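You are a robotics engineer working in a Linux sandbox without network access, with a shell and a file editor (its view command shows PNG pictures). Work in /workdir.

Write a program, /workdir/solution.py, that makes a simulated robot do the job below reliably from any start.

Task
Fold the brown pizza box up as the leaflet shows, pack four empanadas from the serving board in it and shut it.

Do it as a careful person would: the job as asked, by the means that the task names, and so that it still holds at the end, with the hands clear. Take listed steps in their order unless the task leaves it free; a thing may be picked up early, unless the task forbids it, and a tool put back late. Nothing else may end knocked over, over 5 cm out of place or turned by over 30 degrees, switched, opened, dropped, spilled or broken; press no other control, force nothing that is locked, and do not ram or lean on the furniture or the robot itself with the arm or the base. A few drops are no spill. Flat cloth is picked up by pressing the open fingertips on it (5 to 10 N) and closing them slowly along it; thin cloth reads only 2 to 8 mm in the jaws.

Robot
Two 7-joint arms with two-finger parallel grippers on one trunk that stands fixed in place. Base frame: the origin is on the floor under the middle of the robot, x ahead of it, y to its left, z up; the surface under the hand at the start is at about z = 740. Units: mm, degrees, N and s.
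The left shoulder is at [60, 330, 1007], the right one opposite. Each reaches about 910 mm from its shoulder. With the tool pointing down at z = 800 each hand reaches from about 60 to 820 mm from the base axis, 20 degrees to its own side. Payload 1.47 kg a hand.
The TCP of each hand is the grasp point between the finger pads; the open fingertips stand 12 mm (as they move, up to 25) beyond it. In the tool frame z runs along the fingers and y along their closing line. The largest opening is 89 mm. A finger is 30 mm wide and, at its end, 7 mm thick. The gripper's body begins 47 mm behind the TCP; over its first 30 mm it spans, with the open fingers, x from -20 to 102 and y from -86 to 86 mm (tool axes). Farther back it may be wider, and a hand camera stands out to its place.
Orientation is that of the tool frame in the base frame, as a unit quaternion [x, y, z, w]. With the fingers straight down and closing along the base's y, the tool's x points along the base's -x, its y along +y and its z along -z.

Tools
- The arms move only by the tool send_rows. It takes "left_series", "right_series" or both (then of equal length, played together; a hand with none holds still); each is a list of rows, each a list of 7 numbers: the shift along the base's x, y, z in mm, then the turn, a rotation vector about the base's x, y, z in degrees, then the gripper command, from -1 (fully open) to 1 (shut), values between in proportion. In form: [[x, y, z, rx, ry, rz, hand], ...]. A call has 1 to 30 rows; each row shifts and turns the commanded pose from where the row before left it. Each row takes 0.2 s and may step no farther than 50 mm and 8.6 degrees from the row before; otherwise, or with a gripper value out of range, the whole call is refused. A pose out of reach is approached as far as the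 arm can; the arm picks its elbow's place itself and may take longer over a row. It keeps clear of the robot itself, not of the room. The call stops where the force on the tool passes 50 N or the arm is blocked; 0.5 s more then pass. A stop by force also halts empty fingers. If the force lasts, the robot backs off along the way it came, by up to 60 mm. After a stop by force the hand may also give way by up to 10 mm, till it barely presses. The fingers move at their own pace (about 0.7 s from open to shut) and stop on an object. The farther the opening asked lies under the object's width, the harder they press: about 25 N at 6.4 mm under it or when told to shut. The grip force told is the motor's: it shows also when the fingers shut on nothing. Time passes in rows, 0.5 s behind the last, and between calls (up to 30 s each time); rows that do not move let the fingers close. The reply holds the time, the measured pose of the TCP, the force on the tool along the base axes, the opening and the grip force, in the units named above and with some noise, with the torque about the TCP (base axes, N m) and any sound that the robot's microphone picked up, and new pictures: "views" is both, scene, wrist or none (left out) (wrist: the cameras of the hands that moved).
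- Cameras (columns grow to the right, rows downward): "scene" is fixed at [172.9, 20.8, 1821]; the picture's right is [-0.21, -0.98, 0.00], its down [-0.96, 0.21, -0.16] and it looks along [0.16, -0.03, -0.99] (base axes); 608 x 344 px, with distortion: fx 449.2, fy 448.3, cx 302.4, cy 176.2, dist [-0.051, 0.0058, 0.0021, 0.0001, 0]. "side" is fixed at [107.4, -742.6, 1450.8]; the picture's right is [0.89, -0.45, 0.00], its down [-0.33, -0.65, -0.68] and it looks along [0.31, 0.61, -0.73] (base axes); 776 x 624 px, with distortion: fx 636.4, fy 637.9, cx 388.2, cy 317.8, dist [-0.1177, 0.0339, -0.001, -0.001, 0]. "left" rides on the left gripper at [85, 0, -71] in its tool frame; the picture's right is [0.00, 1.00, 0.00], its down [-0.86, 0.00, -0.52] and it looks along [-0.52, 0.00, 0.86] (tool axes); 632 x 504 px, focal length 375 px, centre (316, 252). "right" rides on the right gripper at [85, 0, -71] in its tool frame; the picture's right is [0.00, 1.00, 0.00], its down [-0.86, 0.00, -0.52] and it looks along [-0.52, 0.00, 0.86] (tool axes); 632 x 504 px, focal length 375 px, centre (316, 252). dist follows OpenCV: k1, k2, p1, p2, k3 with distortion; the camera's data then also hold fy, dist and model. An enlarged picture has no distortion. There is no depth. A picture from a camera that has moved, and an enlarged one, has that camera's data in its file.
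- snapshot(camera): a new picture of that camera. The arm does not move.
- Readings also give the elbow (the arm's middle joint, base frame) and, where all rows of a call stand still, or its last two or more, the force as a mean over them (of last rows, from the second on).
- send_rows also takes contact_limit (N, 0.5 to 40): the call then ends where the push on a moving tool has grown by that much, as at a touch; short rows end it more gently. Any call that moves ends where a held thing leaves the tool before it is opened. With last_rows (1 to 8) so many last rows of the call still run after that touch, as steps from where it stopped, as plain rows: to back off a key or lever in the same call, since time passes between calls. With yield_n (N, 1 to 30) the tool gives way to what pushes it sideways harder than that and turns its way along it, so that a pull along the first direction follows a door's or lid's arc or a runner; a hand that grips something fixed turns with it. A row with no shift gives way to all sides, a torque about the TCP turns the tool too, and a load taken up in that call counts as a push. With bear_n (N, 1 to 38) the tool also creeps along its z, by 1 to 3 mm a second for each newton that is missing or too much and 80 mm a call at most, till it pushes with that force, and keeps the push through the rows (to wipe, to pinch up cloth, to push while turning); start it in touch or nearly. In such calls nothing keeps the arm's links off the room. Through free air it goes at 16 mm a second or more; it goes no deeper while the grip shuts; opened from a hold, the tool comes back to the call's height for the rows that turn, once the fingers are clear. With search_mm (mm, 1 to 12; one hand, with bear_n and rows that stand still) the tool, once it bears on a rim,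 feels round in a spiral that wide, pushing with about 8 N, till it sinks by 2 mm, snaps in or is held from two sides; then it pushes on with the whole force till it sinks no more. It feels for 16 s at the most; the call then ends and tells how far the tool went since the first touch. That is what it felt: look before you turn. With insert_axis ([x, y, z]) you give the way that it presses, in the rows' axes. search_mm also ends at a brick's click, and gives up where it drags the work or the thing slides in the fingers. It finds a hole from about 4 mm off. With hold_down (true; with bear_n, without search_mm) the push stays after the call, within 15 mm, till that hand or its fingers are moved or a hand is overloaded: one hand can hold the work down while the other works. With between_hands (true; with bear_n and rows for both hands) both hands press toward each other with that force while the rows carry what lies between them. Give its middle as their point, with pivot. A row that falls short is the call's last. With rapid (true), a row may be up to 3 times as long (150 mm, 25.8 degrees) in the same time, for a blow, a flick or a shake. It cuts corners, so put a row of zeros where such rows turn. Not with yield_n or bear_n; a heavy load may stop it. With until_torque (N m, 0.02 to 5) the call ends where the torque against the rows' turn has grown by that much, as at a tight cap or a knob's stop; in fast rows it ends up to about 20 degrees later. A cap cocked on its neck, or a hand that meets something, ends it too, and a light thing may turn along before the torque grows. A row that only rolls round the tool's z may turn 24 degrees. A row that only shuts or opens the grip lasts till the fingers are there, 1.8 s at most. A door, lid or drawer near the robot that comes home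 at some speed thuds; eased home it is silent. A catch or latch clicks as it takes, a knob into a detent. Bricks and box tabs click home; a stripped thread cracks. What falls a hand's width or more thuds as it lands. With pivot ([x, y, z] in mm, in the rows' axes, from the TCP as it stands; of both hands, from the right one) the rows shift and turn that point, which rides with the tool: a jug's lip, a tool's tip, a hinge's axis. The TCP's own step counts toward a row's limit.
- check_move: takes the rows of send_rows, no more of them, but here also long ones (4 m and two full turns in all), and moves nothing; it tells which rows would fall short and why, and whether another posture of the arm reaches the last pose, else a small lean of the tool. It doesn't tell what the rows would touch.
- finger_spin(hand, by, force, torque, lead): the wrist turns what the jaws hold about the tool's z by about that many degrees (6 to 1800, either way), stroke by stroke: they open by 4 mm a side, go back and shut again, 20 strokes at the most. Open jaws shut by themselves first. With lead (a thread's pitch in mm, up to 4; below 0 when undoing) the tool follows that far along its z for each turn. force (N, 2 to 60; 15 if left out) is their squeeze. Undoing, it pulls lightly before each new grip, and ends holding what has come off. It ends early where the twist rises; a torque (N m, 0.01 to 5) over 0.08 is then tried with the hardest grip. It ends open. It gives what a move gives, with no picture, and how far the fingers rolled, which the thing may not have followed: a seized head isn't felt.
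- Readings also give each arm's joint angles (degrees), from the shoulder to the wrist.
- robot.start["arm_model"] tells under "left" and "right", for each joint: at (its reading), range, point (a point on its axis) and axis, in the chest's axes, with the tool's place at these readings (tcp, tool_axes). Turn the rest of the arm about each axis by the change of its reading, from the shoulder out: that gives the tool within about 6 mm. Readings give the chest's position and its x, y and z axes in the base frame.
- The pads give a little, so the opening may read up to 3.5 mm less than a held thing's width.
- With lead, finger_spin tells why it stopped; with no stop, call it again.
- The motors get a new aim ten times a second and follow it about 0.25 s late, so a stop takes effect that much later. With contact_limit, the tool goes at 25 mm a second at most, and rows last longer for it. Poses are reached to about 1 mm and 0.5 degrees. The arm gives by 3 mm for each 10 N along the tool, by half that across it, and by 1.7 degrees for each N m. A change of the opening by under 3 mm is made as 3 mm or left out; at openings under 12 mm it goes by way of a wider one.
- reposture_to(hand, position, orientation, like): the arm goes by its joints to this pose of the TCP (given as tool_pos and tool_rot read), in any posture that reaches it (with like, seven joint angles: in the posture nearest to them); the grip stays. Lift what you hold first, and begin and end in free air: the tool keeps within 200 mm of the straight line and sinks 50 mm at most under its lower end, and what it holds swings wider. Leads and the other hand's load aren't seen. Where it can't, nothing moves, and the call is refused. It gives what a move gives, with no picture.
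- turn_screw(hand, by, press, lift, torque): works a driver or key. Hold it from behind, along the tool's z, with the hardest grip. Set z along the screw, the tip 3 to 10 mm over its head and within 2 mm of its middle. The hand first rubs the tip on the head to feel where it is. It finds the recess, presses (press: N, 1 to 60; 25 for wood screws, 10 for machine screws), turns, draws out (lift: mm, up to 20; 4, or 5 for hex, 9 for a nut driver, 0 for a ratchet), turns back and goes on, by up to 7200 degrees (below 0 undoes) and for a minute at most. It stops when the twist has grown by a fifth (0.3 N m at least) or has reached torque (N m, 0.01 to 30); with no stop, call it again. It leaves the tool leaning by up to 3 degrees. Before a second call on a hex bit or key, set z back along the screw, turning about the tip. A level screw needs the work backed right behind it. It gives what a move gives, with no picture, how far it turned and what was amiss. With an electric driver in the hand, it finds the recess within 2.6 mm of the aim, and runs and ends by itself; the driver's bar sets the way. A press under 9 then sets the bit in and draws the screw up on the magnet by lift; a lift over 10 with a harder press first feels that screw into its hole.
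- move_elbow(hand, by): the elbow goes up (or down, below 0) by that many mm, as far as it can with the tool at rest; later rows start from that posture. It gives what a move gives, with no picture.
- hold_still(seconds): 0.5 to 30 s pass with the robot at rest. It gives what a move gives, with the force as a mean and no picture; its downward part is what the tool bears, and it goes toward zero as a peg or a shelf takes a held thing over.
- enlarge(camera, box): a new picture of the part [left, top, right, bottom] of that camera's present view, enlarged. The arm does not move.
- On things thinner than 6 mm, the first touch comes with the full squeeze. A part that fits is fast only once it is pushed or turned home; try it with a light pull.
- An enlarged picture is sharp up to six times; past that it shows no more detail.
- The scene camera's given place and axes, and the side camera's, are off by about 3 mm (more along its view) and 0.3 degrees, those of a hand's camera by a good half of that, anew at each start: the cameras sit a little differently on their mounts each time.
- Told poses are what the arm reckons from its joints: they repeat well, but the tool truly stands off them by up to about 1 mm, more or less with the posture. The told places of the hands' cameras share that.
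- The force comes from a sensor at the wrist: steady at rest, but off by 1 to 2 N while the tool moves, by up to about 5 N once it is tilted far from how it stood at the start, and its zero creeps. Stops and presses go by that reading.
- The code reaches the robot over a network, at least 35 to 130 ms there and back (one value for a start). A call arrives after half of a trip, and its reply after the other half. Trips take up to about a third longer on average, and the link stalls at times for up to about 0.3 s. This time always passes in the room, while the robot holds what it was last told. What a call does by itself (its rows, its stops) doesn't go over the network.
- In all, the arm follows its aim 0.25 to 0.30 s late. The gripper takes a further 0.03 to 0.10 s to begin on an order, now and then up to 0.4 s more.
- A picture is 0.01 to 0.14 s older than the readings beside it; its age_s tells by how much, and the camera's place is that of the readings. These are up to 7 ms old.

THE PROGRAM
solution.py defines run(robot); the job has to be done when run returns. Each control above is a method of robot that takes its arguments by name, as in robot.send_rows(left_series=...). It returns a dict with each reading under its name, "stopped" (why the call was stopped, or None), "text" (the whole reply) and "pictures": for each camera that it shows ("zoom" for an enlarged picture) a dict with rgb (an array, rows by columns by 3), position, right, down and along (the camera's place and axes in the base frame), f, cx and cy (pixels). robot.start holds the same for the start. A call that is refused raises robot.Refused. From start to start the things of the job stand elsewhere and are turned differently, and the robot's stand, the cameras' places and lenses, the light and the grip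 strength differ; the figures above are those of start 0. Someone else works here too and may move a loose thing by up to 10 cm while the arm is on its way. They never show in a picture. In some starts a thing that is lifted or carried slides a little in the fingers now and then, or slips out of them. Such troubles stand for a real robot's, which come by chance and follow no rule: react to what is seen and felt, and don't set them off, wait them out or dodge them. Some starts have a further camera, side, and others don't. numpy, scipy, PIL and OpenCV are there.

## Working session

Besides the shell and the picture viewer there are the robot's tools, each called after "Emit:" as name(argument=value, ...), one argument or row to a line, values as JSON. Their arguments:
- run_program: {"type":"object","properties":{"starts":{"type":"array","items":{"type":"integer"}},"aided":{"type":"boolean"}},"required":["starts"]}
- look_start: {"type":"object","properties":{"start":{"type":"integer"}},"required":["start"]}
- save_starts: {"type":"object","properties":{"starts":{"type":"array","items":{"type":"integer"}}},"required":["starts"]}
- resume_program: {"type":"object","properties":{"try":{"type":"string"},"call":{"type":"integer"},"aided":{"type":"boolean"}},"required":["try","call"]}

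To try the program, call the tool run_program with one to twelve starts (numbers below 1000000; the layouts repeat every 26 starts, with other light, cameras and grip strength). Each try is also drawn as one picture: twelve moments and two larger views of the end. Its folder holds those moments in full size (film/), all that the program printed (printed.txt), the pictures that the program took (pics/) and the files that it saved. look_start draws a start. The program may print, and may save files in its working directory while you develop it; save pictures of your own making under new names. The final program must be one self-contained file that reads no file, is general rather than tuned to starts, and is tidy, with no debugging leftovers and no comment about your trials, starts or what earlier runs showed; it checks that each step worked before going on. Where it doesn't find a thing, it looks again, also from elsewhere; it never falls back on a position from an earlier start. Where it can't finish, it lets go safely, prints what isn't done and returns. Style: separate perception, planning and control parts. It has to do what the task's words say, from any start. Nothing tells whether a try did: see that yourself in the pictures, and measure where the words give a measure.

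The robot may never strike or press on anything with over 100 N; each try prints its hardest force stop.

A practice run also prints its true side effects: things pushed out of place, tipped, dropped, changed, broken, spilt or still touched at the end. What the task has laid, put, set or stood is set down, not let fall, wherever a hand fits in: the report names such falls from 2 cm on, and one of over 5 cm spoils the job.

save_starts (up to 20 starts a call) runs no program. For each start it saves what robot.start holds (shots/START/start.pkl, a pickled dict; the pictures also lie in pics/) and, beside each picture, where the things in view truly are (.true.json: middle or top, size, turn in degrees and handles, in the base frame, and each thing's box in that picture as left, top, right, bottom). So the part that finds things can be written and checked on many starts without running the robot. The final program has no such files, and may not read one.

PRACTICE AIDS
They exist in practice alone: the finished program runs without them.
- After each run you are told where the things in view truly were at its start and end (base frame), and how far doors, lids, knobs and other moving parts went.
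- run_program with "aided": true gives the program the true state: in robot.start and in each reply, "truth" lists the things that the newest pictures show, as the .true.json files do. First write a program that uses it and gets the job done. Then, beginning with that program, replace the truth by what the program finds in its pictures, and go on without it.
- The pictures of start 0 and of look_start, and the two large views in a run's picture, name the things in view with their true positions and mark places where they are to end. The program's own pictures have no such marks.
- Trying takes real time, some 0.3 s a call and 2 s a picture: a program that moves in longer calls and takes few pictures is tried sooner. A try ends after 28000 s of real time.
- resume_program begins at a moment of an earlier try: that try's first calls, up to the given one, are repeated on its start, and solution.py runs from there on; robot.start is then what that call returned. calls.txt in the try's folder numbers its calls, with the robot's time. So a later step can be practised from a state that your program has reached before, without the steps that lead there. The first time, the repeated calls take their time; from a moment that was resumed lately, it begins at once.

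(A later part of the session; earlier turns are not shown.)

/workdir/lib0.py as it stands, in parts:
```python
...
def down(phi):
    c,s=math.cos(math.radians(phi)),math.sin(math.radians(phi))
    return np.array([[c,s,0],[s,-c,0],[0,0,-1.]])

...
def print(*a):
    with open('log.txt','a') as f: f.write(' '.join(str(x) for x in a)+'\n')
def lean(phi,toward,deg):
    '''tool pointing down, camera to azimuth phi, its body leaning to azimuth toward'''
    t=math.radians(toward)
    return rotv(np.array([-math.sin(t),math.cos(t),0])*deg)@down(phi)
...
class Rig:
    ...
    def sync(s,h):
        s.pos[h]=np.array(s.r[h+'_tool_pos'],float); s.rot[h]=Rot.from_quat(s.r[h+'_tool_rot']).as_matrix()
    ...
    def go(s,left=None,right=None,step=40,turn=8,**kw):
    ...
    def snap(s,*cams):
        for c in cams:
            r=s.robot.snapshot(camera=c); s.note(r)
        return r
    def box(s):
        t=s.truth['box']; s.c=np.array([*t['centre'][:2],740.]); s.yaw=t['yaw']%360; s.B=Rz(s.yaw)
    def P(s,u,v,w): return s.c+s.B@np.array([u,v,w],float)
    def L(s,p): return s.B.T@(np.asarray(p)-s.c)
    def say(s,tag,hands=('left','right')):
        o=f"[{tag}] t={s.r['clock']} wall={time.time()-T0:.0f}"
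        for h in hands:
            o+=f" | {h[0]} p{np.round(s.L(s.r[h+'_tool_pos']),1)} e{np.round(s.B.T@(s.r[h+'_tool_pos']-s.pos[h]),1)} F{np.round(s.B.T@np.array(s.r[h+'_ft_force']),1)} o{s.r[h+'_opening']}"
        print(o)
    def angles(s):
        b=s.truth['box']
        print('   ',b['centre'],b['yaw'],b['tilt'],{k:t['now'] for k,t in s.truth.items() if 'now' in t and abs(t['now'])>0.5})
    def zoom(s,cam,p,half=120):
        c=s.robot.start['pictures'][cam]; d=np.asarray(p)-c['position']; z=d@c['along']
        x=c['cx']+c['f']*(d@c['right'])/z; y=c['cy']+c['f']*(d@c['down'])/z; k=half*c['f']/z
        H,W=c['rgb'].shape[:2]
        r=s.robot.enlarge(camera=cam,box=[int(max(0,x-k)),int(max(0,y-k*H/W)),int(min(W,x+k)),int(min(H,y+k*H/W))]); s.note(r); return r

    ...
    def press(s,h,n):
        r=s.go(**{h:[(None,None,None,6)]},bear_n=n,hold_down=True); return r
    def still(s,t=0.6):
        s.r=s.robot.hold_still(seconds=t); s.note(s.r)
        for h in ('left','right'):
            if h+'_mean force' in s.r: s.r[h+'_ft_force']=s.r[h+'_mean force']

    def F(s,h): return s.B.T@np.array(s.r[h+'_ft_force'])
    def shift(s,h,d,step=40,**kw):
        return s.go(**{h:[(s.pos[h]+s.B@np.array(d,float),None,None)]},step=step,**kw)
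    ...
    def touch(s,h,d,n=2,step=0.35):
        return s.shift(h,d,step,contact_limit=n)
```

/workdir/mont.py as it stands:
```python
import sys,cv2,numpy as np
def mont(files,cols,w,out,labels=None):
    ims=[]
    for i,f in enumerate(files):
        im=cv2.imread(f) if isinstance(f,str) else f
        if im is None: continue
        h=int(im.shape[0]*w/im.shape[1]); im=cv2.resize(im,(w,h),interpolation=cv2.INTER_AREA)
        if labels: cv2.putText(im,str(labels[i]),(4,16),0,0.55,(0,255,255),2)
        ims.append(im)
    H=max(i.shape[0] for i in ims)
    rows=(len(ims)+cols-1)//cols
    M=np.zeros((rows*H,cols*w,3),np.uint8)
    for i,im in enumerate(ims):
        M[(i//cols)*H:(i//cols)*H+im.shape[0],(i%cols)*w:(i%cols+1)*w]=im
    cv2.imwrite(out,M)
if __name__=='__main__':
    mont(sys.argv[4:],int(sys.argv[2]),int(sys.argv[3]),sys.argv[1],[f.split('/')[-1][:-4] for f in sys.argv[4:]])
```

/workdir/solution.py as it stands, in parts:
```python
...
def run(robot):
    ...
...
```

View /workdir/my/m.png

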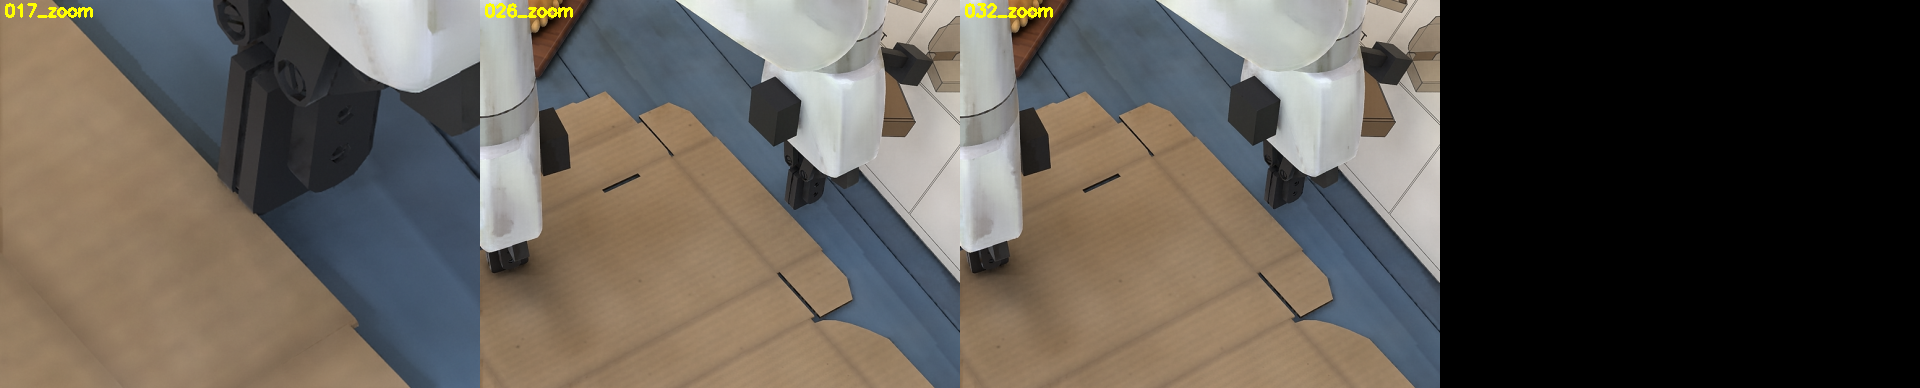

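```bash
cd /workdir
cat > e6.py <<'E'
def run(robot):
    g=Rig(robot); g.box()
    var={424:'A',416:'B'}[int(g.c[0])]; print(var)
    RL=down(-10)
    g.go(right=[g.T(-100,60,200,down(-90))],left=[g.T(60,-20,150,RL),g.T(60,-20,6,RL)])
    g.touch('left',[0,0,-5]); g.press('left',20); g.box()
    RR,wd,off={'A':(down(-180),0,(-15,0)),'B':(lean(-90,180,4),70,(0,35))}[var]
    def T(u,w,R=RR): return g.T(u,0,w,R,wd,off)
    g.go(right=[T(-174,30)]);g.go(right=[T(-174,3)])
    g.touch('right',[0,0,-5],1.5); g.say('table',['right'])
    g.shift('right',[0,0,0.4])
    g.touch('right',[12,0,0],3,0.5); g.say('edge',['right'])
    g.shift('right',[2.0,0,0],0.7); g.say('push',['right'])
    g.zoom('side',g.P(-120,0,20),200)
    last=np.zeros(3)
    def rep(tag):
        a=g.truth['left side']['now']; F=g.F('right'); t=math.radians(a)
        print(tag,'ang',a,'F',np.round(F,1),'Ft',round(-F[2]*math.cos(t)-F[0]*math.sin(t),2),'p',np.round(g.L(g.r['right_tool_pos']),1))
    for th in (6,12,18,24,32,40,50):
        a=math.radians(th); d=np.array([48*(1-math.cos(a)),0,48*math.sin(a)])
        g.shift('right',d-last,1.5); last=d; rep(th)
    if var=='B': wd=88; off=(0,44)
    def sweep(us,w=34):
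        for u in us:
            g.go(right=[T(-u,w)],step=5); rep('u%d'%u)
    sweep([145,135,123,130,138,150,170])
    g.zoom('side',g.P(-120,0,20),200); g.angles()
    g.still(10); rep('wait')
    sweep([123,112,123,135,160],28)
    g.zoom('side',g.P(-120,0,20),200); g.angles()
    sweep([112,100,160],26)
    g.still(10); rep('wait')
    sweep([100,92,160],20)
    g.still(20); rep('wait')
    g.zoom('side',g.P(-120,0,20),200); g.angles()
E
cat lib0.py e6.py > solution.py
```

```text
(no output)
```

Emit:
run_program(
  starts=[15,21],
  aided=true,
)

```text
start 15: the program ran to its end; ended at 106 s after 41 calls; force stops 0; side effects: emp box is still touched; picture: runs/009_start15/film.png
truly, at the start (base frame, mm): brown pizza box middle [424.0, -174.0, 741.0], turned -175.0 degrees; empanada middle [411.0, 253.0, 766.0], turned -144.0 degrees; brown pizza box inside top [424.0, -176.0, 743.0], turned -175.0 degrees; empanada middle [355.0, 305.0, 766.0], turned -135.0 degrees; empanada middle [455.0, 190.0, 766.0], turned -137.0 degrees; empanada middle [508.0, 136.0, 766.0], turned -142.0 degrees; brown pizza box left side middle [569.0, -161.0, 741.0], turned to 0.0 degrees (shut 90.0, open 0.0); brown pizza box back wall middle [434.0, -279.0, 741.0], turned to -0.0 degrees (shut 90.0, open 0.0); brown pizza box left back ear middle [578.0, -266.0, 741.0], turned to 0.0 degrees (shut 90.0, open 0.0); brown pizza box front wall middle [415.0, -68.0, 741.0], turned to -0.0 degrees (shut 90.0, open 0.0); brown pizza box left front ear middle [560.0, -54.0, 741.0], turned to -0.0 degrees (shut 90.0, open 0.0); brown pizza box wall top middle [412.0, -41.0, 741.0], turned to -0.0 degrees (shut 90.0, open 0.0); serving board middle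 [431.0, 223.0, 746.0], turned -139.0 degrees; brown pizza box inner wall middle [410.0, -15.0, 741.0], turned to -0.0 degrees (shut 90.0, open 0.0); brown pizza box lid middle [442.0, -379.0, 741.0], turned to 0.0 degrees (shut 90.0, open 0.0); brown pizza box right side middle [279.0, -187.0, 741.0], turned to 0.0 degrees (shut 90.0, open 0.0)
truly, at the end (base frame, mm): brown pizza box middle [426.0, -177.0, 741.0], turned -175.0 degrees; empanada middle [411.0, 253.0, 766.0], turned -144.0 degrees; brown pizza box inside top [426.0, -179.0, 743.0], turned -175.0 degrees; empanada middle [355.0, 305.0, 766.0], turned -135.0 degrees; empanada middle [455.0, 190.0, 766.0], turned -137.0 degrees; empanada middle [508.0, 136.0, 766.0], turned -142.0 degrees; brown pizza box left side middle [571.0, -164.0, 742.0], turned to 0.2 degrees (shut 90.0, open 0.0); brown pizza box right side middle [281.0, -190.0, 742.0], turned to 0.0 degrees (shut 90.0, open 0.0); brown pizza box front wall middle [417.0, -72.0, 741.0], turned to 0.0 degrees (shut 90.0, open 0.0); brown pizza box left front ear middle [562.0, -57.0, 742.0], turned to -0.0 degrees (shut 90.0, open 0.0); brown pizza box left back ear middle [580.0, -269.0, 742.0], turned to 0.0 degrees (shut 90.0, open 0.0); brown pizza box right front ear middle [272.0, -83.0, 742.0], turned to -0.0 degrees (shut 90.0, open 0.0); brown pizza box wall top middle [414.0, -45.0, 742.0], turned to -0.0 degrees (shut 90.0, open 0.0); brown pizza box back wall middle [436.0, -283.0, 741.0], turned to 0.0 degrees (shut 90.0, open 0.0); brown pizza box right back ear middle [291.0, -295.0, 742.0], turned to 0.0 degrees (shut 90.0, open 0.0); brown pizza box inner wall middle [412.0, -18.0, 742.0], turned to -0.0 degrees (shut 90.0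, open 0.0)
truly, parts that move: brown pizza box left side turns from 90 (shut) to 0 (open) degrees: 0 at the start, 0 to 6.3 on the way, 0.2 at the end; brown pizza box back wall turns from 90 (shut) to 0 (open) degrees: -0 at the start, -0 to -0 on the way, 0 at the end; brown pizza box left back ear turns from 90 (shut) to 0 (open) degrees: 0 at the start, 0 to 0 on the way, 0 at the end; brown pizza box front wall turns from 90 (shut) to 0 (open) degrees: -0 at the start, -0 to -0 on the way, 0 at the end; brown pizza box left front ear turns from 90 (shut) to 0 (open) degrees: -0 at the start, -0 to -0 on the way, -0 at the end; brown pizza box wall top turns from 90 (shut) to 0 (open) degrees: -0 at the start, -0 to -0 on the way, -0 at the end; brown pizza box inner wall turns from 90 (shut) to 0 (open) degrees: -0 at the start, -0 to -0 on the way, -0 at the end; brown pizza box lid turns from 90 (shut) to 0 (open) degrees: 0 at the start, 0 to 0 on the way, 0 at the end

start 21: the program ran to its end; ended at 108 s after 41 calls; force stops 0; side effects: emp box is still touched; picture: runs/009_start21/film.png
truly, at the start (base frame, mm): brown pizza box middle [416.0, -139.0, 741.0], turned 173.0 degrees; empanada middle [589.0, 206.0, 766.0], turned -93.0 degrees; brown pizza box inside top [416.0, -141.0, 743.0], turned 173.0 degrees; empanada middle [437.0, 209.0, 766.0], turned -95.0 degrees; empanada middle [361.0, 200.0, 766.0], turned -86.0 degrees; empanada middle [513.0, 201.0, 766.0], turned -88.0 degrees; brown pizza box back wall middle [404.0, -244.0, 741.0], turned to -0.0 degrees (shut 90.0, open 0.0); serving board middle [473.0, 204.0, 746.0], turned -90.0 degrees; brown pizza box left side middle [561.0, -156.0, 741.0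], turned to 0.0 degrees (shut 90.0, open 0.0); brown pizza box front wall middle [428.0, -34.0, 741.0], turned to -0.0 degrees (shut 90.0, open 0.0); brown pizza box left back ear middle [548.0, -261.0, 741.0], turned to 0.0 degrees (shut 90.0, open 0.0); brown pizza box wall top middle [431.0, -7.0, 741.0], turned to -0.0 degrees (shut 90.0, open 0.0); brown pizza box right side middle [271.0, -123.0, 741.0], turned to 0.0 degrees (shut 90.0, open 0.0); brown pizza box lid middle [392.0, -344.0, 741.0], turned to 0.0 degrees (shut 90.0, open 0.0); brown pizza box right back ear middle [259.0, -227.0, 741.0], turned to 0.0 degrees (shut 90.0, open 0.0); brown pizza box left front ear middle [573.0, -50.0, 741.0], turned to -0.0 degrees (shut 90.0, open 0.0)
truly, at the end (base frame, mm): brown pizza box middle [414.0, -144.0, 741.0], turned 174.0 degrees; empanada middle [589.0, 206.0, 766.0], turned -93.0 degrees; brown pizza box inside top [414.0, -146.0, 743.0], turned 174.0 degrees; empanada middle [437.0, 209.0, 766.0], turned -95.0 degrees; empanada middle [361.0, 200.0, 766.0], turned -86.0 degrees; empanada middle [513.0, 201.0, 766.0], turned -88.0 degrees; brown pizza box left side middle [559.0, -160.0, 742.0], turned to 0.0 degrees (shut 90.0, open 0.0); brown pizza box right side middle [269.0, -128.0, 742.0], turned to 0.0 degrees (shut 90.0, open 0.0); brown pizza box front wall middle [426.0, -39.0, 742.0], turned to 0.0 degrees (shut 90.0, open 0.0); brown pizza box left front ear middle [571.0, -53.0, 742.0], turned to 0.0 degrees (shut 90.0, open 0.0); brown pizza box left back ear middle [547.0, -265.0, 742.0], turned to 0.0 degrees (shut 90.0, open 0.0); brown pizza box right front ear middle [281.0, -21.0, 742.0], turned to 0.0 degrees (shut 90.0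, open 0.0); brown pizza box wall top middle [429.0, -12.0, 742.0], turned to -0.0 degrees (shut 90.0, open 0.0); brown pizza box back wall middle [402.0, -249.0, 741.0], turned to 0.0 degrees (shut 90.0, open 0.0); brown pizza box right back ear middle [258.0, -232.0, 742.0], turned to 0.0 degrees (shut 90.0, open 0.0); brown pizza box inner wall middle [432.0, 15.0, 742.0], turned to -0.0 degrees (shut 90.0, open 0.0)
truly, parts that move: brown pizza box back wall turns from 90 (shut) to 0 (open) degrees: -0 at the start, -0 to -0 on the way, 0 at the end; brown pizza box left side turns from 90 (shut) to 0 (open) degrees: 0 at the start, 0 to 6.5 on the way, 0 at the end; brown pizza box front wall turns from 90 (shut) to 0 (open) degrees: -0 at the start, -0 to -0 on the way, 0 at the end; brown pizza box left back ear turns from 90 (shut) to 0 (open) degrees: 0 at the start, 0 to 0 on the way, 0 at the end; brown pizza box wall top turns from 90 (shut) to 0 (open) degrees: -0 at the start, -0 to -0 on the way, -0 at the end; brown pizza box right side turns from 90 (shut) to 0 (open) degrees: 0 at the start, 0 to 0 on the way, 0 at the end; brown pizza box lid turns from 90 (shut) to 0 (open) degrees: 0 at the start, 0 to 0 on the way, 0 at the end; brown pizza box right back ear turns from 90 (shut) to 0 (open) degrees: 0 at the start, 0 to 0 on the way, 0 at the end
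```

```bash
cd /workdir; for d in $(ls -d runs/* | tail -2); do cat $d/log.txt; done; python3 mont.py my/m.png 4 480 $(for d in $(ls -d runs/* | tail -2); do ls $d/pics/*zoom.png; done)
```

```text
A
[table] t=16.2 wall=40 | r p[-188.9   -0.1   24.6] e[0. 0. 0.] F[-0.1  0.1 -0.4] o0.0
[edge] t=20.3 wall=54 | r p[-184.9   -0.2   24.7] e[0. 0. 0.] F[-1.5  0.1  0.1] o0.0
[push] t=21.5 wall=60 | r p[-184.6   -0.3   25.6] e[-1.7 -0.1  0.9] F[-5.2 -0.  -0.2] o0.0
6 ang 6.3 F [-5.4 -0.2 -1.8] Ft 2.39 p [-184.3   -0.    29.9]
12 ang 0.2 F [-0.2  0.1 -0.1] Ft 0.1 p [-181.5    0.    34.5]
18 ang 0.2 F [-0.2  0.  -0.3] Ft 0.3 p [-180.    -0.6   39.1]
24 ang 0.2 F [-0.3  0.1 -0.3] Ft 0.3 p [-178.7   -1.    44.9]
32 ang 0.2 F [-0.3 -0.1 -0.4] Ft 0.4 p [-175.5    0.1   50.5]
40 ang 0.2 F [ 0.2  0.1 -0.4] Ft 0.4 p [-171.3    0.    55.6]
50 ang 0.2 F [-0.1  0.2 -0.1] Ft 0.1 p [-165.6   -0.1   61.9]
u145 ang 0.2 F [ 0.   0.2 -0.1] Ft 0.1 p [-159.6    0.1   58.7]
u135 ang 0.2 F [ 0.1  0.1 -0.1] Ft 0.1 p [-149.7   -0.2   58.7]
u123 ang 0.2 F [ 0.   0.4 -0.4] Ft 0.4 p [-137.3   -0.2   58.1]
u130 ang 0.2 F [-0.1  0.1  0. ] Ft 0.0 p [-144.1    0.1   59. ]
u138 ang 0.2 F [ 0.2  0.1 -0.1] Ft 0.1 p [-152.8    0.1   58.9]
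u150 ang 0.2 F [-0.1  0.4 -0.1] Ft 0.1 p [-164.3    0.2   58.5]
u170 ang 0.2 F [ 0.1 -0.  -0.4] Ft 0.4 p [-184.6    0.7   58. ]
    [426.0, -176.0, 741.0] -175.0 0 {}
wait ang 0.2 F [ 0.1  0.1 -0.2] Ft 0.19 p [-184.7    0.3   58.5]
u123 ang 0.2 F [-0.5  0.1 -0.2] Ft 0.2 p [-137.4   -0.2   52.9]
u112 ang 0.2 F [ 0.1  0.1 -0.4] Ft 0.4 p [-126.6   -0.6   52.9]
u123 ang 0.2 F [ 0.   0.  -0.3] Ft 0.3 p [-137.5    0.2   52.4]
u135 ang 0.2 F [-0.2 -0.1 -0.2] Ft 0.2 p [-149.5    0.5   52.8]
u160 ang 0.2 F [-0.3  0.3 -0.3] Ft 0.3 p [-175.3   -0.    53.5]
    [426.0, -177.0, 741.0] -175.0 0 {}
u112 ang 0.2 F [-0.4  0.3 -0.4] Ft 0.4 p [-127.1   -0.2   51.1]
u100 ang 0.2 F [-0.3  0.1 -0.3] Ft 0.3 p [-114.6   -0.6   51.1]
u160 ang 0.2 F [-0.1 -0.1 -0.1] Ft 0.1 p [-175.1    0.2   50.9]
wait ang 0.2 F [-0.1  0.  -0.1] Ft 0.12 p [-174.9    0.    50.9]
u100 ang 0.2 F [-0.1  0.2  0.1] Ft -0.1 p [-114.3   -0.2   44.3]
u92 ang 0.2 F [-0.2  0.3 -0.3] Ft 0.3 p [-106.2   -0.7   44.1]
u160 ang 0.2 F [-0.5  0.4 -0.1] Ft 0.1 p [-174.5   -0.2   44.1]
wait ang 0.2 F [-0.3  0.4 -0.2] Ft 0.2 p [-174.3   -0.1   44.2]
    [426.0, -177.0, 741.0] -175.0 0 {}
B
[table] t=14.2 wall=33 | r p[-140.1    0.8   21.3] e[0. 0. 0.] F[0.  0.  0.1] o70.0
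[edge] t=19.0 wall=48 | r p[-135.1    0.9   21.6] e[0. 0. 0.] F[-1.3  0.2  0. ] o70.4
[push] t=20.3 wall=52 | r p[-134.8    1.    21.8] e[-1.7  0.   0.2] F[-3.2  0.8  0.2] o70.8
6 ang 6.5 F [-5.4  0.6 -1.6] Ft 2.2 p [-134.2    0.8   26.7]
12 ang 0.0 F [ 0.  -0.4 -0.2] Ft 0.2 p [-130.8    0.6   31. ]
18 ang 0.0 F [ 0.1 -0.1  0.1] Ft -0.1 p [-130.4    0.6   36.6]
24 ang 0.0 F [ 0.1 -0.1 -0.1] Ft 0.1 p [-128.5    0.    41.4]
32 ang 0.0 F [ 0.  -0.1  0.3] Ft -0.3 p [-125.9    0.1   47. ]
40 ang 0.0 F [-0.1 -0.5  0. ] Ft 0.0 p [-121.5    0.7   52.7]
50 ang 0.0 F [-0.5 -0.2 -0.2] Ft 0.2 p [-115.6    0.7   58.6]
u145 ang 0.0 F [0.3 0.  0.3] Ft -0.3 p [-102.    -0.7   49.9]
u135 ang 0.0 F [-0.3 -0.   0. ] Ft 0.0 p [-91.7  -0.7  49.5]
u123 ang 0.0 F [-0.3 -0.   0. ] Ft 0.0 p [-79.7  -0.2  50.1]
u130 ang 0.0 F [-0.1  0.4  0.1] Ft -0.1 p [-87.  -1.  50.]
u138 ang 0.0 F [ 0.1 -0.1 -0.4] Ft 0.4 p [-94.6  -0.5  49.3]
u150 ang 0.0 F [0.2 0.2 0. ] Ft -0.0 p [-107.1   -1.1   50. ]
u170 ang 0.0 F [ 0.1 -0.1  0.2] Ft -0.2 p [-126.7   -0.4   49.7]
    [417.0, -141.0, 741.0] 173.0 0 {}
wait ang 0.0 F [ 0.  -0.2  0.2] Ft -0.24 p [-126.6   -0.5   49.7]
u123 ang 0.0 F [ 0.  -0.1 -0.2] Ft 0.2 p [-79.6  -1.   44.2]
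u112 ang 0.0 F [-6.3 -0.1 -1.5] Ft 1.5 p [-71.7  -0.1  44.7]
u123 ang 0.0 F [-0.1 -0.   0.2] Ft -0.2 p [-79.7  -1.3  43.6]
u135 ang 0.0 F [ 0.1 -0.3  0.3] Ft -0.3 p [-92.2  -0.5  43.4]
u160 ang 0.0 F [ 0.  -0.3  0.3] Ft -0.3 p [-116.8   -1.1   43.4]
    [417.0, -142.0, 741.0] 173.0 0 {}
u112 ang 0.0 F [-7.2  0.  -0.7] Ft 0.7 p [-71.2  -0.8  43. ]
u100 ang 0.0 F [-16.1  -0.2  -0.9] Ft 0.9 p [-64.5   0.5  44.4]
u160 ang 0.0 F [-0.3 -0.4  0.6] Ft -0.6 p [-117.6   -1.    41.5]
wait ang 0.0 F [-0.4 -0.4  0.6] Ft -0.55 p [-117.2   -1.3   41.7]
u100 ang 0.0 F [-16.1  -0.7   0.6] Ft -0.6 p [-65.2  -0.8  39. ]
u92 ang 0.0 F [-20.8   0.1   0.1] Ft -0.1 p [-59.6   0.4  39.6]
u160 ang 0.0 F [ 0.1 -0.2  0.6] Ft -0.6 p [-115.6   -1.4   35.5]
wait ang 0.0 F [-0.1 -0.2  0.6] Ft -0.55 p [-115.7   -1.1   35.5]
    [414.0, -144.0, 741.0] 174.0 0 {}
```

View /workdir/my/m.png

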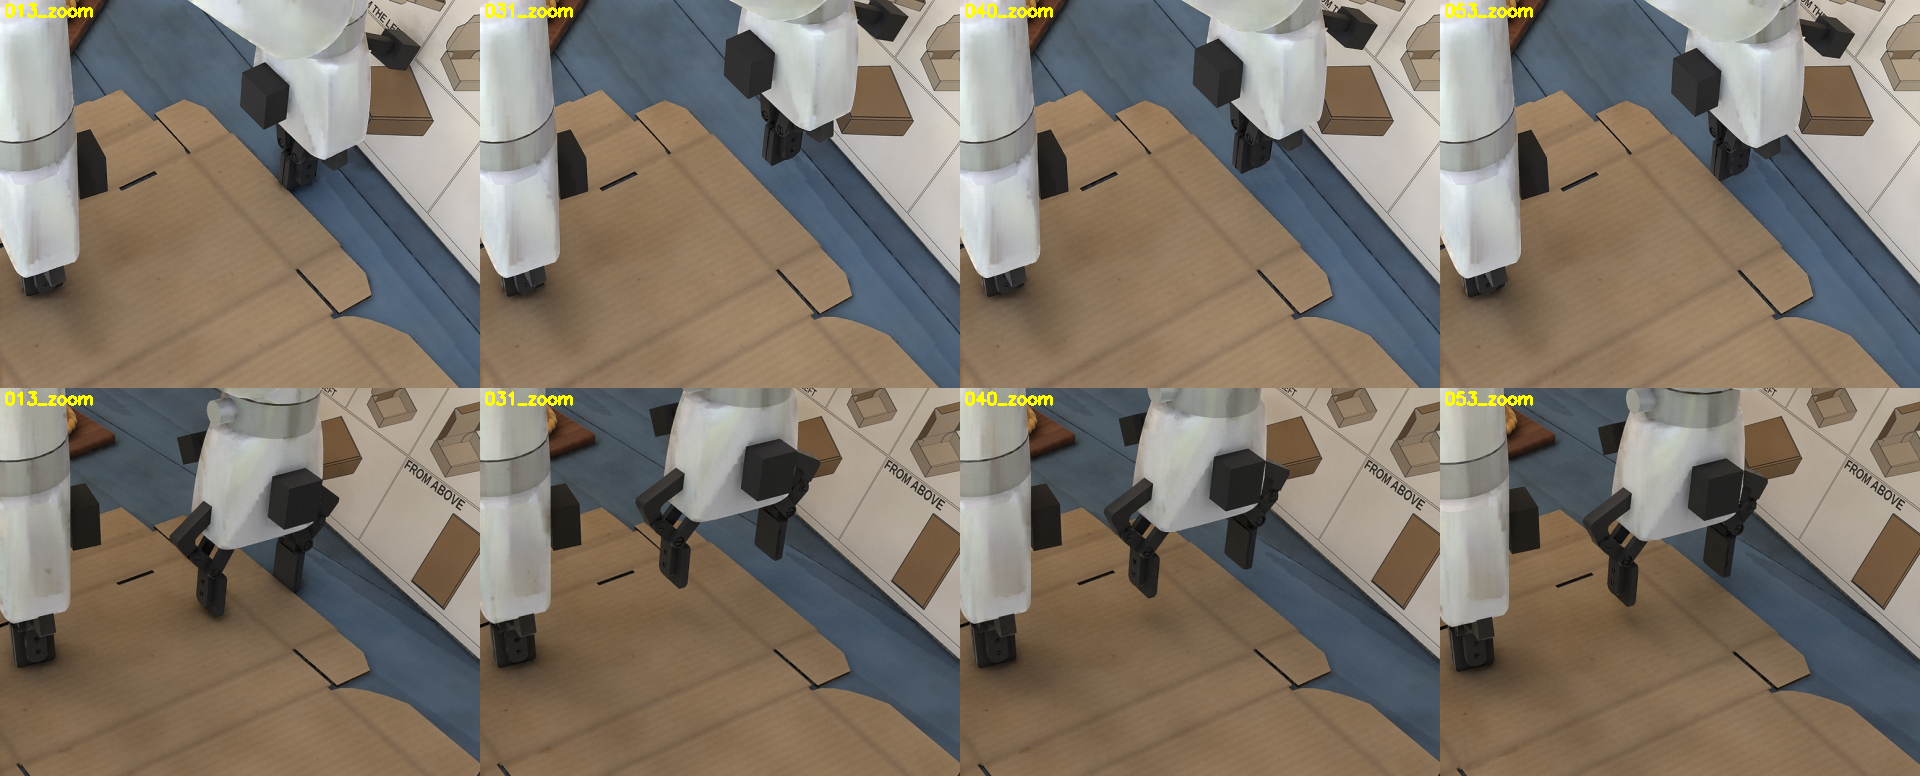

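```bash
cd /workdir
cat > e7.py <<'E'
def run(robot):
    g=Rig(robot); g.box()
    var={424:'A',416:'B'}[int(g.c[0])]; print(var)
    RL=down(-10)
    g.go(right=[g.T(-100,60,200,down(-90))],left=[g.T(100,-20,150,RL),g.T(100,-20,6,RL)])
    g.touch('left',[0,0,-5]); g.press('left',30); g.box()
    RR,wd,off={'A':(down(-180),0,(-15,0)),'B':(lean(-90,180,4),70,(0,35))}[var]
    def T(u,w,R=RR): return g.T(u,-20,w,R,wd,off)
    def rep(tag):
        a=g.truth['left side']['now']; F=g.F('right'); t=math.radians(a)
        print(tag,'ang',a,'F',np.round(F,1),'Ft',round(-F[2]*math.cos(t)-F[0]*math.sin(t),2),'p',np.round(g.L(g.r['right_tool_pos']),1))
        return a
    def arc(t0,t1):
        p=g.pos['right']; f=lambda t:np.array([48*(1-math.cos(math.radians(t))),0,48*math.sin(math.radians(t))])
        g.go(right=[(p+g.B@(f(t)-f(t0)),None,None) for t in np.arange(t0+4,t1+1,4)])
        return rep(t1)
    g.go(right=[T(-174,30)])
    for push in (4.5,7):
        g.sync('right'); g.go(right=[T(-174,30),T(-174,2.5)])
        g.touch('right',[0,0,-5],1.5)
        g.touch('right',[12,0,0],3,0.5); g.say('edge',['right'])
        g.shift('right',[push,0,-0.5],1.5); g.say('push')
        if arc(0,16)>8 and arc(16,28)>15 and arc(28,40)>20 and arc(40,52)>20: break
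        g.shift('right',[-5,0,10]); rep('off'); g.box()
    else: return
    g.zoom('side',g.P(-120,0,20),200)
    if var=='B': wd=88; off=(0,44)
    def sweep(us,w=34):
        for u in us:
            g.go(right=[T(-u,w)],step=6); rep('u%d'%u)
    sweep([140,123,130,138,150,170])
    g.zoom('side',g.P(-120,0,20),200); g.angles()
    g.still(5); rep('wait')
    sweep([112,160],28)
    sweep([100,160],26)
    g.zoom('side',g.P(-120,0,20),200); g.angles()
    sweep([92,160],20)
    g.still(10); rep('wait')
E
cat lib0.py e7.py > solution.py
```

```text
(no output)
```

Emit:
run_program(
  starts=[15,21],
  aided=true,
)

```text
start 15: the program ran to its end; ended at 80 s after 36 calls; force stops 0; side effects: emp box is still touched; picture: runs/010_start15/film.png
truly, at the start (base frame, mm): brown pizza box middle [424.0, -174.0, 741.0], turned -175.0 degrees; empanada middle [411.0, 253.0, 766.0], turned -144.0 degrees; brown pizza box inside top [424.0, -176.0, 743.0], turned -175.0 degrees; empanada middle [355.0, 305.0, 766.0], turned -135.0 degrees; empanada middle [455.0, 190.0, 766.0], turned -137.0 degrees; empanada middle [508.0, 136.0, 766.0], turned -142.0 degrees; brown pizza box left side middle [569.0, -161.0, 741.0], turned to 0.0 degrees (shut 90.0, open 0.0); brown pizza box back wall middle [434.0, -279.0, 741.0], turned to -0.0 degrees (shut 90.0, open 0.0); brown pizza box left back ear middle [578.0, -266.0, 741.0], turned to 0.0 degrees (shut 90.0, open 0.0); brown pizza box front wall middle [415.0, -68.0, 741.0], turned to -0.0 degrees (shut 90.0, open 0.0); brown pizza box left front ear middle [560.0, -54.0, 741.0], turned to -0.0 degrees (shut 90.0, open 0.0); brown pizza box wall top middle [412.0, -41.0, 741.0],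 turned to -0.0 degrees (shut 90.0, open 0.0); serving board middle [431.0, 223.0, 746.0], turned -139.0 degrees; brown pizza box inner wall middle [410.0, -15.0, 741.0], turned to -0.0 degrees (shut 90.0, open 0.0); brown pizza box lid middle [442.0, -379.0, 741.0], turned to 0.0 degrees (shut 90.0, open 0.0); brown pizza box right side middle [279.0, -187.0, 741.0], turned to 0.0 degrees (shut 90.0, open 0.0)
truly, at the end (base frame, mm): brown pizza box middle [426.0, -180.0, 741.0], turned -175.0 degrees; empanada middle [411.0, 253.0, 766.0], turned -144.0 degrees; brown pizza box inside top [426.0, -181.0, 743.0], turned -175.0 degrees; empanada middle [355.0, 305.0, 766.0], turned -135.0 degrees; empanada middle [455.0, 190.0, 766.0], turned -137.0 degrees; empanada middle [508.0, 136.0, 766.0], turned -142.0 degrees; brown pizza box left side middle [554.0, -168.0, 765.0], turned to 72.4 degrees (shut 90.0, open 0.0); brown pizza box right side middle [281.0, -193.0, 742.0], turned to 0.7 degrees (shut 90.0, open 0.0); brown pizza box left front ear middle [545.0, -61.0, 764.0], turned to -0.9 degrees (shut 90.0, open 0.0); brown pizza box right front ear middle [272.0, -86.0, 742.0], turned to 0.0 degrees (shut 90.0, open 0.0); brown pizza box front wall middle [417.0, -74.0, 742.0], turned to 0.0 degrees (shut 90.0, open 0.0); brown pizza box right back ear middle [291.0, -297.0, 742.0], turned to 0.0 degrees (shut 90.0, open 0.0); brown pizza box left back ear middle [564.0, -273.0, 764.0], turned to -0.9 degrees (shut 90.0, open 0.0); brown pizza box wall top middle [414.0, -47.0, 742.0], turned to -0.0 degrees (shut 90.0, open 0.0); brown pizza box back wall middle [436.0, -285.0, 742.0], turned to 0.0 degrees (shut 90.0, open 0.0); brown pizza box inner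 wall middle [412.0, -20.0, 742.0], turned to -0.0 degrees (shut 90.0, open 0.0)
truly, parts that move: brown pizza box left side turns from 90 (shut) to 0 (open) degrees: 0 at the start, 0 to 137.2 on the way, 72.4 at the end; brown pizza box back wall turns from 90 (shut) to 0 (open) degrees: -0 at the start, -0 to -0 on the way, 0 at the end; brown pizza box left back ear turns from 90 (shut) to 0 (open) degrees: 0 at the start, -4.2 to 0 on the way, -0.9 at the end; brown pizza box front wall turns from 90 (shut) to 0 (open) degrees: -0 at the start, -0 to -0 on the way, 0 at the end; brown pizza box left front ear turns from 90 (shut) to 0 (open) degrees: -0 at the start, -4.2 to -0 on the way, -0.9 at the end; brown pizza box wall top turns from 90 (shut) to 0 (open) degrees: -0 at the start, -0 to -0 on the way, -0 at the end; brown pizza box inner wall turns from 90 (shut) to 0 (open) degrees: -0 at the start, -0 to -0 on the way, -0 at the end; brown pizza box lid turns from 90 (shut) to 0 (open) degrees: 0 at the start, 0 to 0 on the way, 0 at the end

start 21: the program ran to its end; ended at 38 s after 17 calls; force stops 1, the hardest at 50 N; side effects: emp box is still touched; picture: runs/010_start21/film.png
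truly, at the start (base frame, mm): brown pizza box middle [416.0, -139.0, 741.0], turned 173.0 degrees; empanada middle [589.0, 206.0, 766.0], turned -93.0 degrees; brown pizza box inside top [416.0, -141.0, 743.0], turned 173.0 degrees; empanada middle [437.0, 209.0, 766.0], turned -95.0 degrees; empanada middle [361.0, 200.0, 766.0], turned -86.0 degrees; empanada middle [513.0, 201.0, 766.0], turned -88.0 degrees; brown pizza box back wall middle [404.0, -244.0, 741.0], turned to -0.0 degrees (shut 90.0, open 0.0); serving board middle [473.0, 204.0, 746.0], turned -90.0 degrees; brown pizza box left side middle [561.0, -156.0, 741.0], turned to 0.0 degrees (shut 90.0, open 0.0); brown pizza box front wall middle [428.0, -34.0, 741.0], turned to -0.0 degrees (shut 90.0, open 0.0); brown pizza box left back ear middle [548.0, -261.0, 741.0], turned to 0.0 degrees (shut 90.0, open 0.0); brown pizza box wall top middle [431.0, -7.0, 741.0], turned to -0.0 degrees (shut 90.0, open 0.0); brown pizza box right side middle [271.0, -123.0, 741.0], turned to 0.0 degrees (shut 90.0, open 0.0); brown pizza box lid middle [392.0, -344.0, 741.0], turned to 0.0 degrees (shut 90.0, open 0.0); brown pizza box right back ear middle [259.0, -227.0, 741.0], turned to 0.0 degrees (shut 90.0, open 0.0); brown pizza box left front ear middle [573.0, -50.0, 741.0], turned to -0.0 degrees (shut 90.0, open 0.0)
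truly, at the end (base frame, mm): brown pizza box middle [402.0, -143.0, 742.0], turned 175.0 degrees; empanada middle [589.0, 206.0, 766.0], turned -93.0 degrees; brown pizza box inside top [402.0, -144.0, 743.0], turned 175.0 degrees; empanada middle [437.0, 209.0, 766.0], turned -95.0 degrees; empanada middle [361.0, 200.0, 766.0], turned -86.0 degrees; empanada middle [513.0, 201.0, 766.0], turned -88.0 degrees; brown pizza box left side middle [547.0, -156.0, 742.0], turned to 0.1 degrees (shut 90.0, open 0.0); brown pizza box right side middle [257.0, -129.0, 742.0], turned to 0.3 degrees (shut 90.0, open 0.0); brown pizza box left front ear middle [557.0, -49.0, 742.0], turned to 0.0 degrees (shut 90.0, open 0.0); brown pizza box right front ear middle [267.0, -22.0, 742.0], turned to 0.0 degrees (shut 90.0, open 0.0); brown pizza box front wall middle [412.0, -37.0, 742.0], turned to 0.0 degrees (shut 90.0, open 0.0); brown pizza box left back ear middle [537.0, -261.0, 742.0], turned to 0.0 degrees (shut 90.0, open 0.0); brown pizza box wall top middle [414.0, -10.0, 742.0], turned to -0.0 degrees (shut 90.0, open 0.0); brown pizza box right back ear middle [247.0, -234.0, 742.0], turned to 0.0 degrees (shut 90.0, open 0.0); brown pizza box back wall middle [392.0, -248.0, 742.0], turned to -0.0 degrees (shut 90.0, open 0.0); brown pizza box inner wall middle [417.0, 17.0, 742.0], turned to -0.0 degrees (shut 90.0, open 0.0)
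truly, parts that move: brown pizza box back wall turns from 90 (shut) to 0 (open) degrees: -0 at the start, -0 to -0 on the way, -0 at the end; brown pizza box left side turns from 90 (shut) to 0 (open) degrees: 0 at the start, 0 to 14.7 on the way, 0.1 at the end; brown pizza box front wall turns from 90 (shut) to 0 (open) degrees: -0 at the start, -0 to -0 on the way, 0 at the end; brown pizza box left back ear turns from 90 (shut) to 0 (open) degrees: 0 at the start, 0 to 0 on the way, 0 at the end; brown pizza box wall top turns from 90 (shut) to 0 (open) degrees: -0 at the start, -0 to -0 on the way, -0 at the end; brown pizza box right side turns from 90 (shut) to 0 (open) degrees: 0 at the start, 0 to 0.3 on the way, 0.3 at the end; brown pizza box lid turns from 90 (shut) to 0 (open) degrees: 0 at the start, 0 to 0 on the way, 0 at the end; brown pizza box right back ear turns from 90 (shut) to 0 (open) degrees: 0 at the start, 0 to 0 on the way, 0 at the end
```

```bash
cd /workdir; for d in $(ls -d runs/* | tail -2); do cat $d/log.txt; done; python3 mont.py my/m.png 4 480 $(for d in $(ls -d runs/* | tail -2); do ls $d/pics/*zoom.png; done)
```

```text
A
[edge] t=19.7 wall=50 | r p[-185.1  -20.5   24.8] e[0. 0. 0.] F[-1.3  0.5  0. ] o0.0
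[push] t=21.1 wall=57 | l p[ 98.7 -17.9  26.8] e[-0.5  0.9  0. ] F[ 4.3 -9.8 29.5] o0.0 | r p[-184.9  -20.3   25.7] e[-4.3  0.3  1.4] F[-7.6 -0.5 -0.4] o0.0
16 ang 13.1 F [-9.4 -0.2 -2.8] Ft 4.85 p [-183.   -20.    38.4]
28 ang 2.5 F [-0.1 -0.2  0. ] Ft 0.01 p [-174.9  -20.3   46.1]
off ang 2.5 F [-0.1 -0.3 -0.3] Ft 0.31 p [-179.8  -19.8   56.4]
[edge] t=32.5 wall=90 | r p[-184.5  -20.9   25.1] e[0. 0. 0.] F[-1.3  0.5  0.4] o0.0
[push] t=34.1 wall=97 | l p[ 99.5 -18.7  26.8] e[-0.5  2.2  0. ] F[ 3.6 -7.5 29.8] o0.0 | r p[-183.7  -20.8   27.4] e[-6.2  0.1  2.8] F[-12.1   0.1  -0.3] o0.0
16 ang 20.2 F [-12.4  -0.1  -0.9] Ft 5.11 p [-181.1  -20.4   39.4]
28 ang 33.5 F [-9.8  0.6  0.3] Ft 5.15 p [-176.3  -20.1   49.2]
40 ang 46.3 F [-7.4  0.8  1.5] Ft 4.28 p [-170.1  -20.5   57.4]
52 ang 58.9 F [-6.2  0.7  2. ] Ft 4.24 p [-161.8  -20.4   64.1]
u140 ang 65.1 F [-5.8  0.3  2.5] Ft 4.2 p [-157.7  -20.1   60.4]
u123 ang 89.0 F [-3.3 -0.4  0. ] Ft 3.35 p [-138.7  -20.2   59. ]
u130 ang 81.5 F [-2.   0.3 -0.8] Ft 2.08 p [-144.7  -20.3   57.4]
u138 ang 71.4 F [-1.5  0.  -0.7] Ft 1.65 p [-153.1  -20.1   57.6]
u150 ang 55.1 F [-0.7 -0.2 -0.4] Ft 0.82 p [-165.2  -20.1   57.3]
u170 ang 43.5 F [-0.2  0.1 -0.2] Ft 0.28 p [-184.8  -19.5   57.3]
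    [426.0, -179.0, 741.0] -175.0 0 {'left side': 43.5, 'right side': 0.7}
wait ang 43.5 F [-0.   0.1 -0.2] Ft 0.18 p [-184.9  -19.8   57.7]
u112 ang 106.9 F [-5.6 -0.  -0.2] Ft 5.32 p [-129.7  -19.5   52.9]
u160 ang 52.5 F [-0.1 -0.1 -0.1] Ft 0.15 p [-174.5  -19.7   51.6]
u100 ang 131.7 F [-5.   0.4  0.7] Ft 4.18 p [-116.4  -19.9   50.7]
u160 ang 66.2 F [-0.3 -0.1 -0.2] Ft 0.36 p [-174.7  -20.    49. ]
    [426.0, -179.0, 741.0] -175.0 0 {'left side': 66.2, 'right side': 0.7}
u92 ang 137.2 F [-10.5  -0.2   3. ] Ft 9.31 p [-114.   -19.9   48.4]
u160 ang 72.4 F [-0.3  0.3 -0.2] Ft 0.32 p [-174.5  -20.9   43.8]
wait ang 72.4 F [-0.1  0.3 -0.2] Ft 0.1 p [-174.8  -20.6   43.9]
B
[edge] t=18.1 wall=44 | r p[-135.4  -20.9   21.4] e[0. 0. 0.] F[-2.4 -0.2  0.3] o70.4
[push] t=19.6 wall=49 | l p[ 99.8 -18.8  27. ] e[-0.3  0.7  0.1] F[ 7.1 -7.7 29.5] o0.0 | r p[-134.5  -20.6   22.3] e[-3.6  0.2  1.4] F[-7.6 -1.6 -0.5] o71.5
16 ang 14.7 F [-8.7 -0.6 -2.2] Ft 4.33 p [-132.4  -20.3   34.2]
STOP stopped in row 3 (left hand): the force on the tool passed its limit at 50 N (the readings are from after the stop); the commanded
28 ang 0.0 F [-0.2 -0.3  0.5] Ft -0.5 p [-132.5  -20.1   36.2]
off ang 0.0 F [ 0.3 -0.2 -0.1] Ft 0.1 p [-137.2  -19.6   46. ]
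[edge] t=33.6 wall=86 | r p[-127.6  -20.6   21.4] e[ 0.9 -0.4  0.2] F[-0.1  0.3  0. ] o70.4
[push] t=35.2 wall=92 | l p[100.1 -19.6  27.5] e[-0.1  0.8  0.6] F[ 0.1 -0.1  0. ] o0.0 | r p[-121.1  -20.    21.4] e[0.5 0.2 0.7] F[-0.5 -0.5  0.4] o70.4
16 ang 0.1 F [ 0.  -0.3  0.2] Ft -0.2 p [-119.1  -20.7   33.7]
off ang 0.1 F [ 0.  -0.4 -0.3] Ft 0.3 p [-124.   -20.5   44.1]ls: cannot access 'runs/010_start21/pics/*zoom.png': No such file or directory
```

```bash
cd /workdir
tail -4 runs/010_start15/calls.txt
cat > e8.py <<'E'
def run(robot):
    g=Rig(robot); g.snap('side'); g.box()
    RR,wd,off=down(-180),0,(-15,0)
    def T(u,w,R=RR): return g.T(u,-20,w,R,wd,off)
    def rep(tag):
        a=g.truth['left side']['now']; F=g.F('right')
        print(tag,'ang',a,'F',np.round(F,1),'p',np.round(g.L(g.r['right_tool_pos']),1),g.truth['box']['tilt'])
        return a
    def fold():
        g.go(right=[T(-160,40),T(-120,40),T(-95,36),T(-84,34)],step=10); rep('in')
    def rel():
        g.go(right=[T(-110,45),T(-160,45)],step=10); rep('released')
    fold(); rel()
    fold(); g.still(15); rep('dwell'); rel()
    fold()
    for w in (28,22,16,10):
        g.go(right=[T(-82,w)],step=3); rep('w%d'%w)
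        if g.F('right')[2]>15: break
    g.zoom('side',g.P(-120,0,20),200)
    rel()
    g.zoom('side',g.P(-120,0,20),200); g.angles()
E
cat lib0.py e8.py > solution.py
```

```text
33 63.0 s enlarge
34 66.1 s send_rows
35 69.1 s send_rows
36 79.7 s hold_still
```

Emit:
resume_program(
  try="runs/010_start15",
  call=36,
  aided=true,
)

```text
start 15: the program crashed; ended at 112 s after 9 calls; force stops 0; side effects: emp box is still touched; emp box left side is still touched; picture: runs/011_start15/film.png
truly, at the start (base frame, mm): brown pizza box middle [424.0, -174.0, 741.0], turned -175.0 degrees; empanada middle [411.0, 253.0, 766.0], turned -144.0 degrees; brown pizza box inside top [424.0, -176.0, 743.0], turned -175.0 degrees; empanada middle [355.0, 305.0, 766.0], turned -135.0 degrees; empanada middle [455.0, 190.0, 766.0], turned -137.0 degrees; empanada middle [508.0, 136.0, 766.0], turned -142.0 degrees; brown pizza box left side middle [569.0, -161.0, 741.0], turned to 0.0 degrees (shut 90.0, open 0.0); brown pizza box back wall middle [434.0, -279.0, 741.0], turned to -0.0 degrees (shut 90.0, open 0.0); brown pizza box left back ear middle [578.0, -266.0, 741.0], turned to 0.0 degrees (shut 90.0, open 0.0); brown pizza box front wall middle [415.0, -68.0, 741.0], turned to -0.0 degrees (shut 90.0, open 0.0); brown pizza box left front ear middle [560.0, -54.0, 741.0], turned to -0.0 degrees (shut 90.0, open 0.0); brown pizza box wall top middle [412.0, -41.0, 741.0], turned to -0.0 degrees (shut 90.0, open 0.0); serving board middle [431.0, 223.0, 746.0], turned -139.0 degrees; brown pizza box inner wall middle [410.0, -15.0, 741.0], turned to -0.0 degrees (shut 90.0, open 0.0); brown pizza box lid middle [442.0, -379.0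, 741.0], turned to 0.0 degrees (shut 90.0, open 0.0); brown pizza box right side middle [279.0, -187.0, 741.0], turned to 0.0 degrees (shut 90.0, open 0.0)
truly, at the end (base frame, mm): brown pizza box middle [427.0, -180.0, 741.0], turned -175.0 degrees; empanada middle [411.0, 253.0, 766.0], turned -144.0 degrees; brown pizza box inside top [427.0, -182.0, 743.0], turned -175.0 degrees; empanada middle [355.0, 305.0, 766.0], turned -135.0 degrees; empanada middle [455.0, 190.0, 766.0], turned -137.0 degrees; empanada middle [508.0, 136.0, 766.0], turned -142.0 degrees; brown pizza box left side middle [528.0, -171.0, 756.0], turned to 142.6 degrees (shut 90.0, open 0.0); brown pizza box right side middle [281.0, -193.0, 742.0], turned to 0.6 degrees (shut 90.0, open 0.0); brown pizza box left front ear middle [524.0, -65.0, 763.0], turned to -16.4 degrees (shut 90.0, open 0.0); brown pizza box right front ear middle [272.0, -86.0, 742.0], turned to 0.0 degrees (shut 90.0, open 0.0); brown pizza box left back ear middle [543.0, -274.0, 762.0], turned to -16.4 degrees (shut 90.0, open 0.0); brown pizza box front wall middle [417.0, -75.0, 742.0], turned to 0.0 degrees (shut 90.0, open 0.0); brown pizza box right back ear middle [291.0, -298.0, 742.0], turned to 0.0 degrees (shut 90.0, open 0.0); brown pizza box wall top middle [414.0, -48.0, 742.0], turned to -0.0 degrees (shut 90.0, open 0.0); brown pizza box back wall middle [436.0, -286.0, 741.0], turned to 0.0 degrees (shut 90.0, open 0.0); brown pizza box inner wall middle [412.0, -21.0, 742.0], turned to -0.0 degrees (shut 90.0, open 0.0)
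truly, parts that move: brown pizza box left side turns from 90 (shut) to 0 (open) degrees: 0 at the start, 0 to 142.6 on the way, 142.6 at the end; brown pizza box back wall turns from 90 (shut) to 0 (open) degrees: -0 at the start, -0 to -0 on the way, 0 at the end; brown pizza box left back ear turns from 90 (shut) to 0 (open) degrees: 0 at the start, -16.4 to 0 on the way, -16.4 at the end; brown pizza box front wall turns from 90 (shut) to 0 (open) degrees: -0 at the start, -0 to -0 on the way, 0 at the end; brown pizza box left front ear turns from 90 (shut) to 0 (open) degrees: -0 at the start, -16.4 to -0 on the way, -16.4 at the end; brown pizza box wall top turns from 90 (shut) to 0 (open) degrees: -0 at the start, -0 to -0 on the way, -0 at the end; brown pizza box inner wall turns from 90 (shut) to 0 (open) degrees: -0 at the start, -0 to -0 on the way, -0 at the end; brown pizza box lid turns from 90 (shut) to 0 (open) degrees: 0 at the start, 0 to 0 on the way, 0 at the end
Traceback (most recent call last):
  File "solution.py", line 119, in run
    g.zoom('side',g.P(-120,0,20),200)
    ~~~~~~^^^^^^^^^^^^^^^^^^^^^^^^^^^
  File "solution.py", line 78, in zoom
    c=s.robot.start['pictures'][cam]; d=np.asarray(p)-c['position']; z=d@c['along']
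      ~~~~~~~~~~~~~~~~~~~~~~~~~^^^^^
KeyError: 'side'
```

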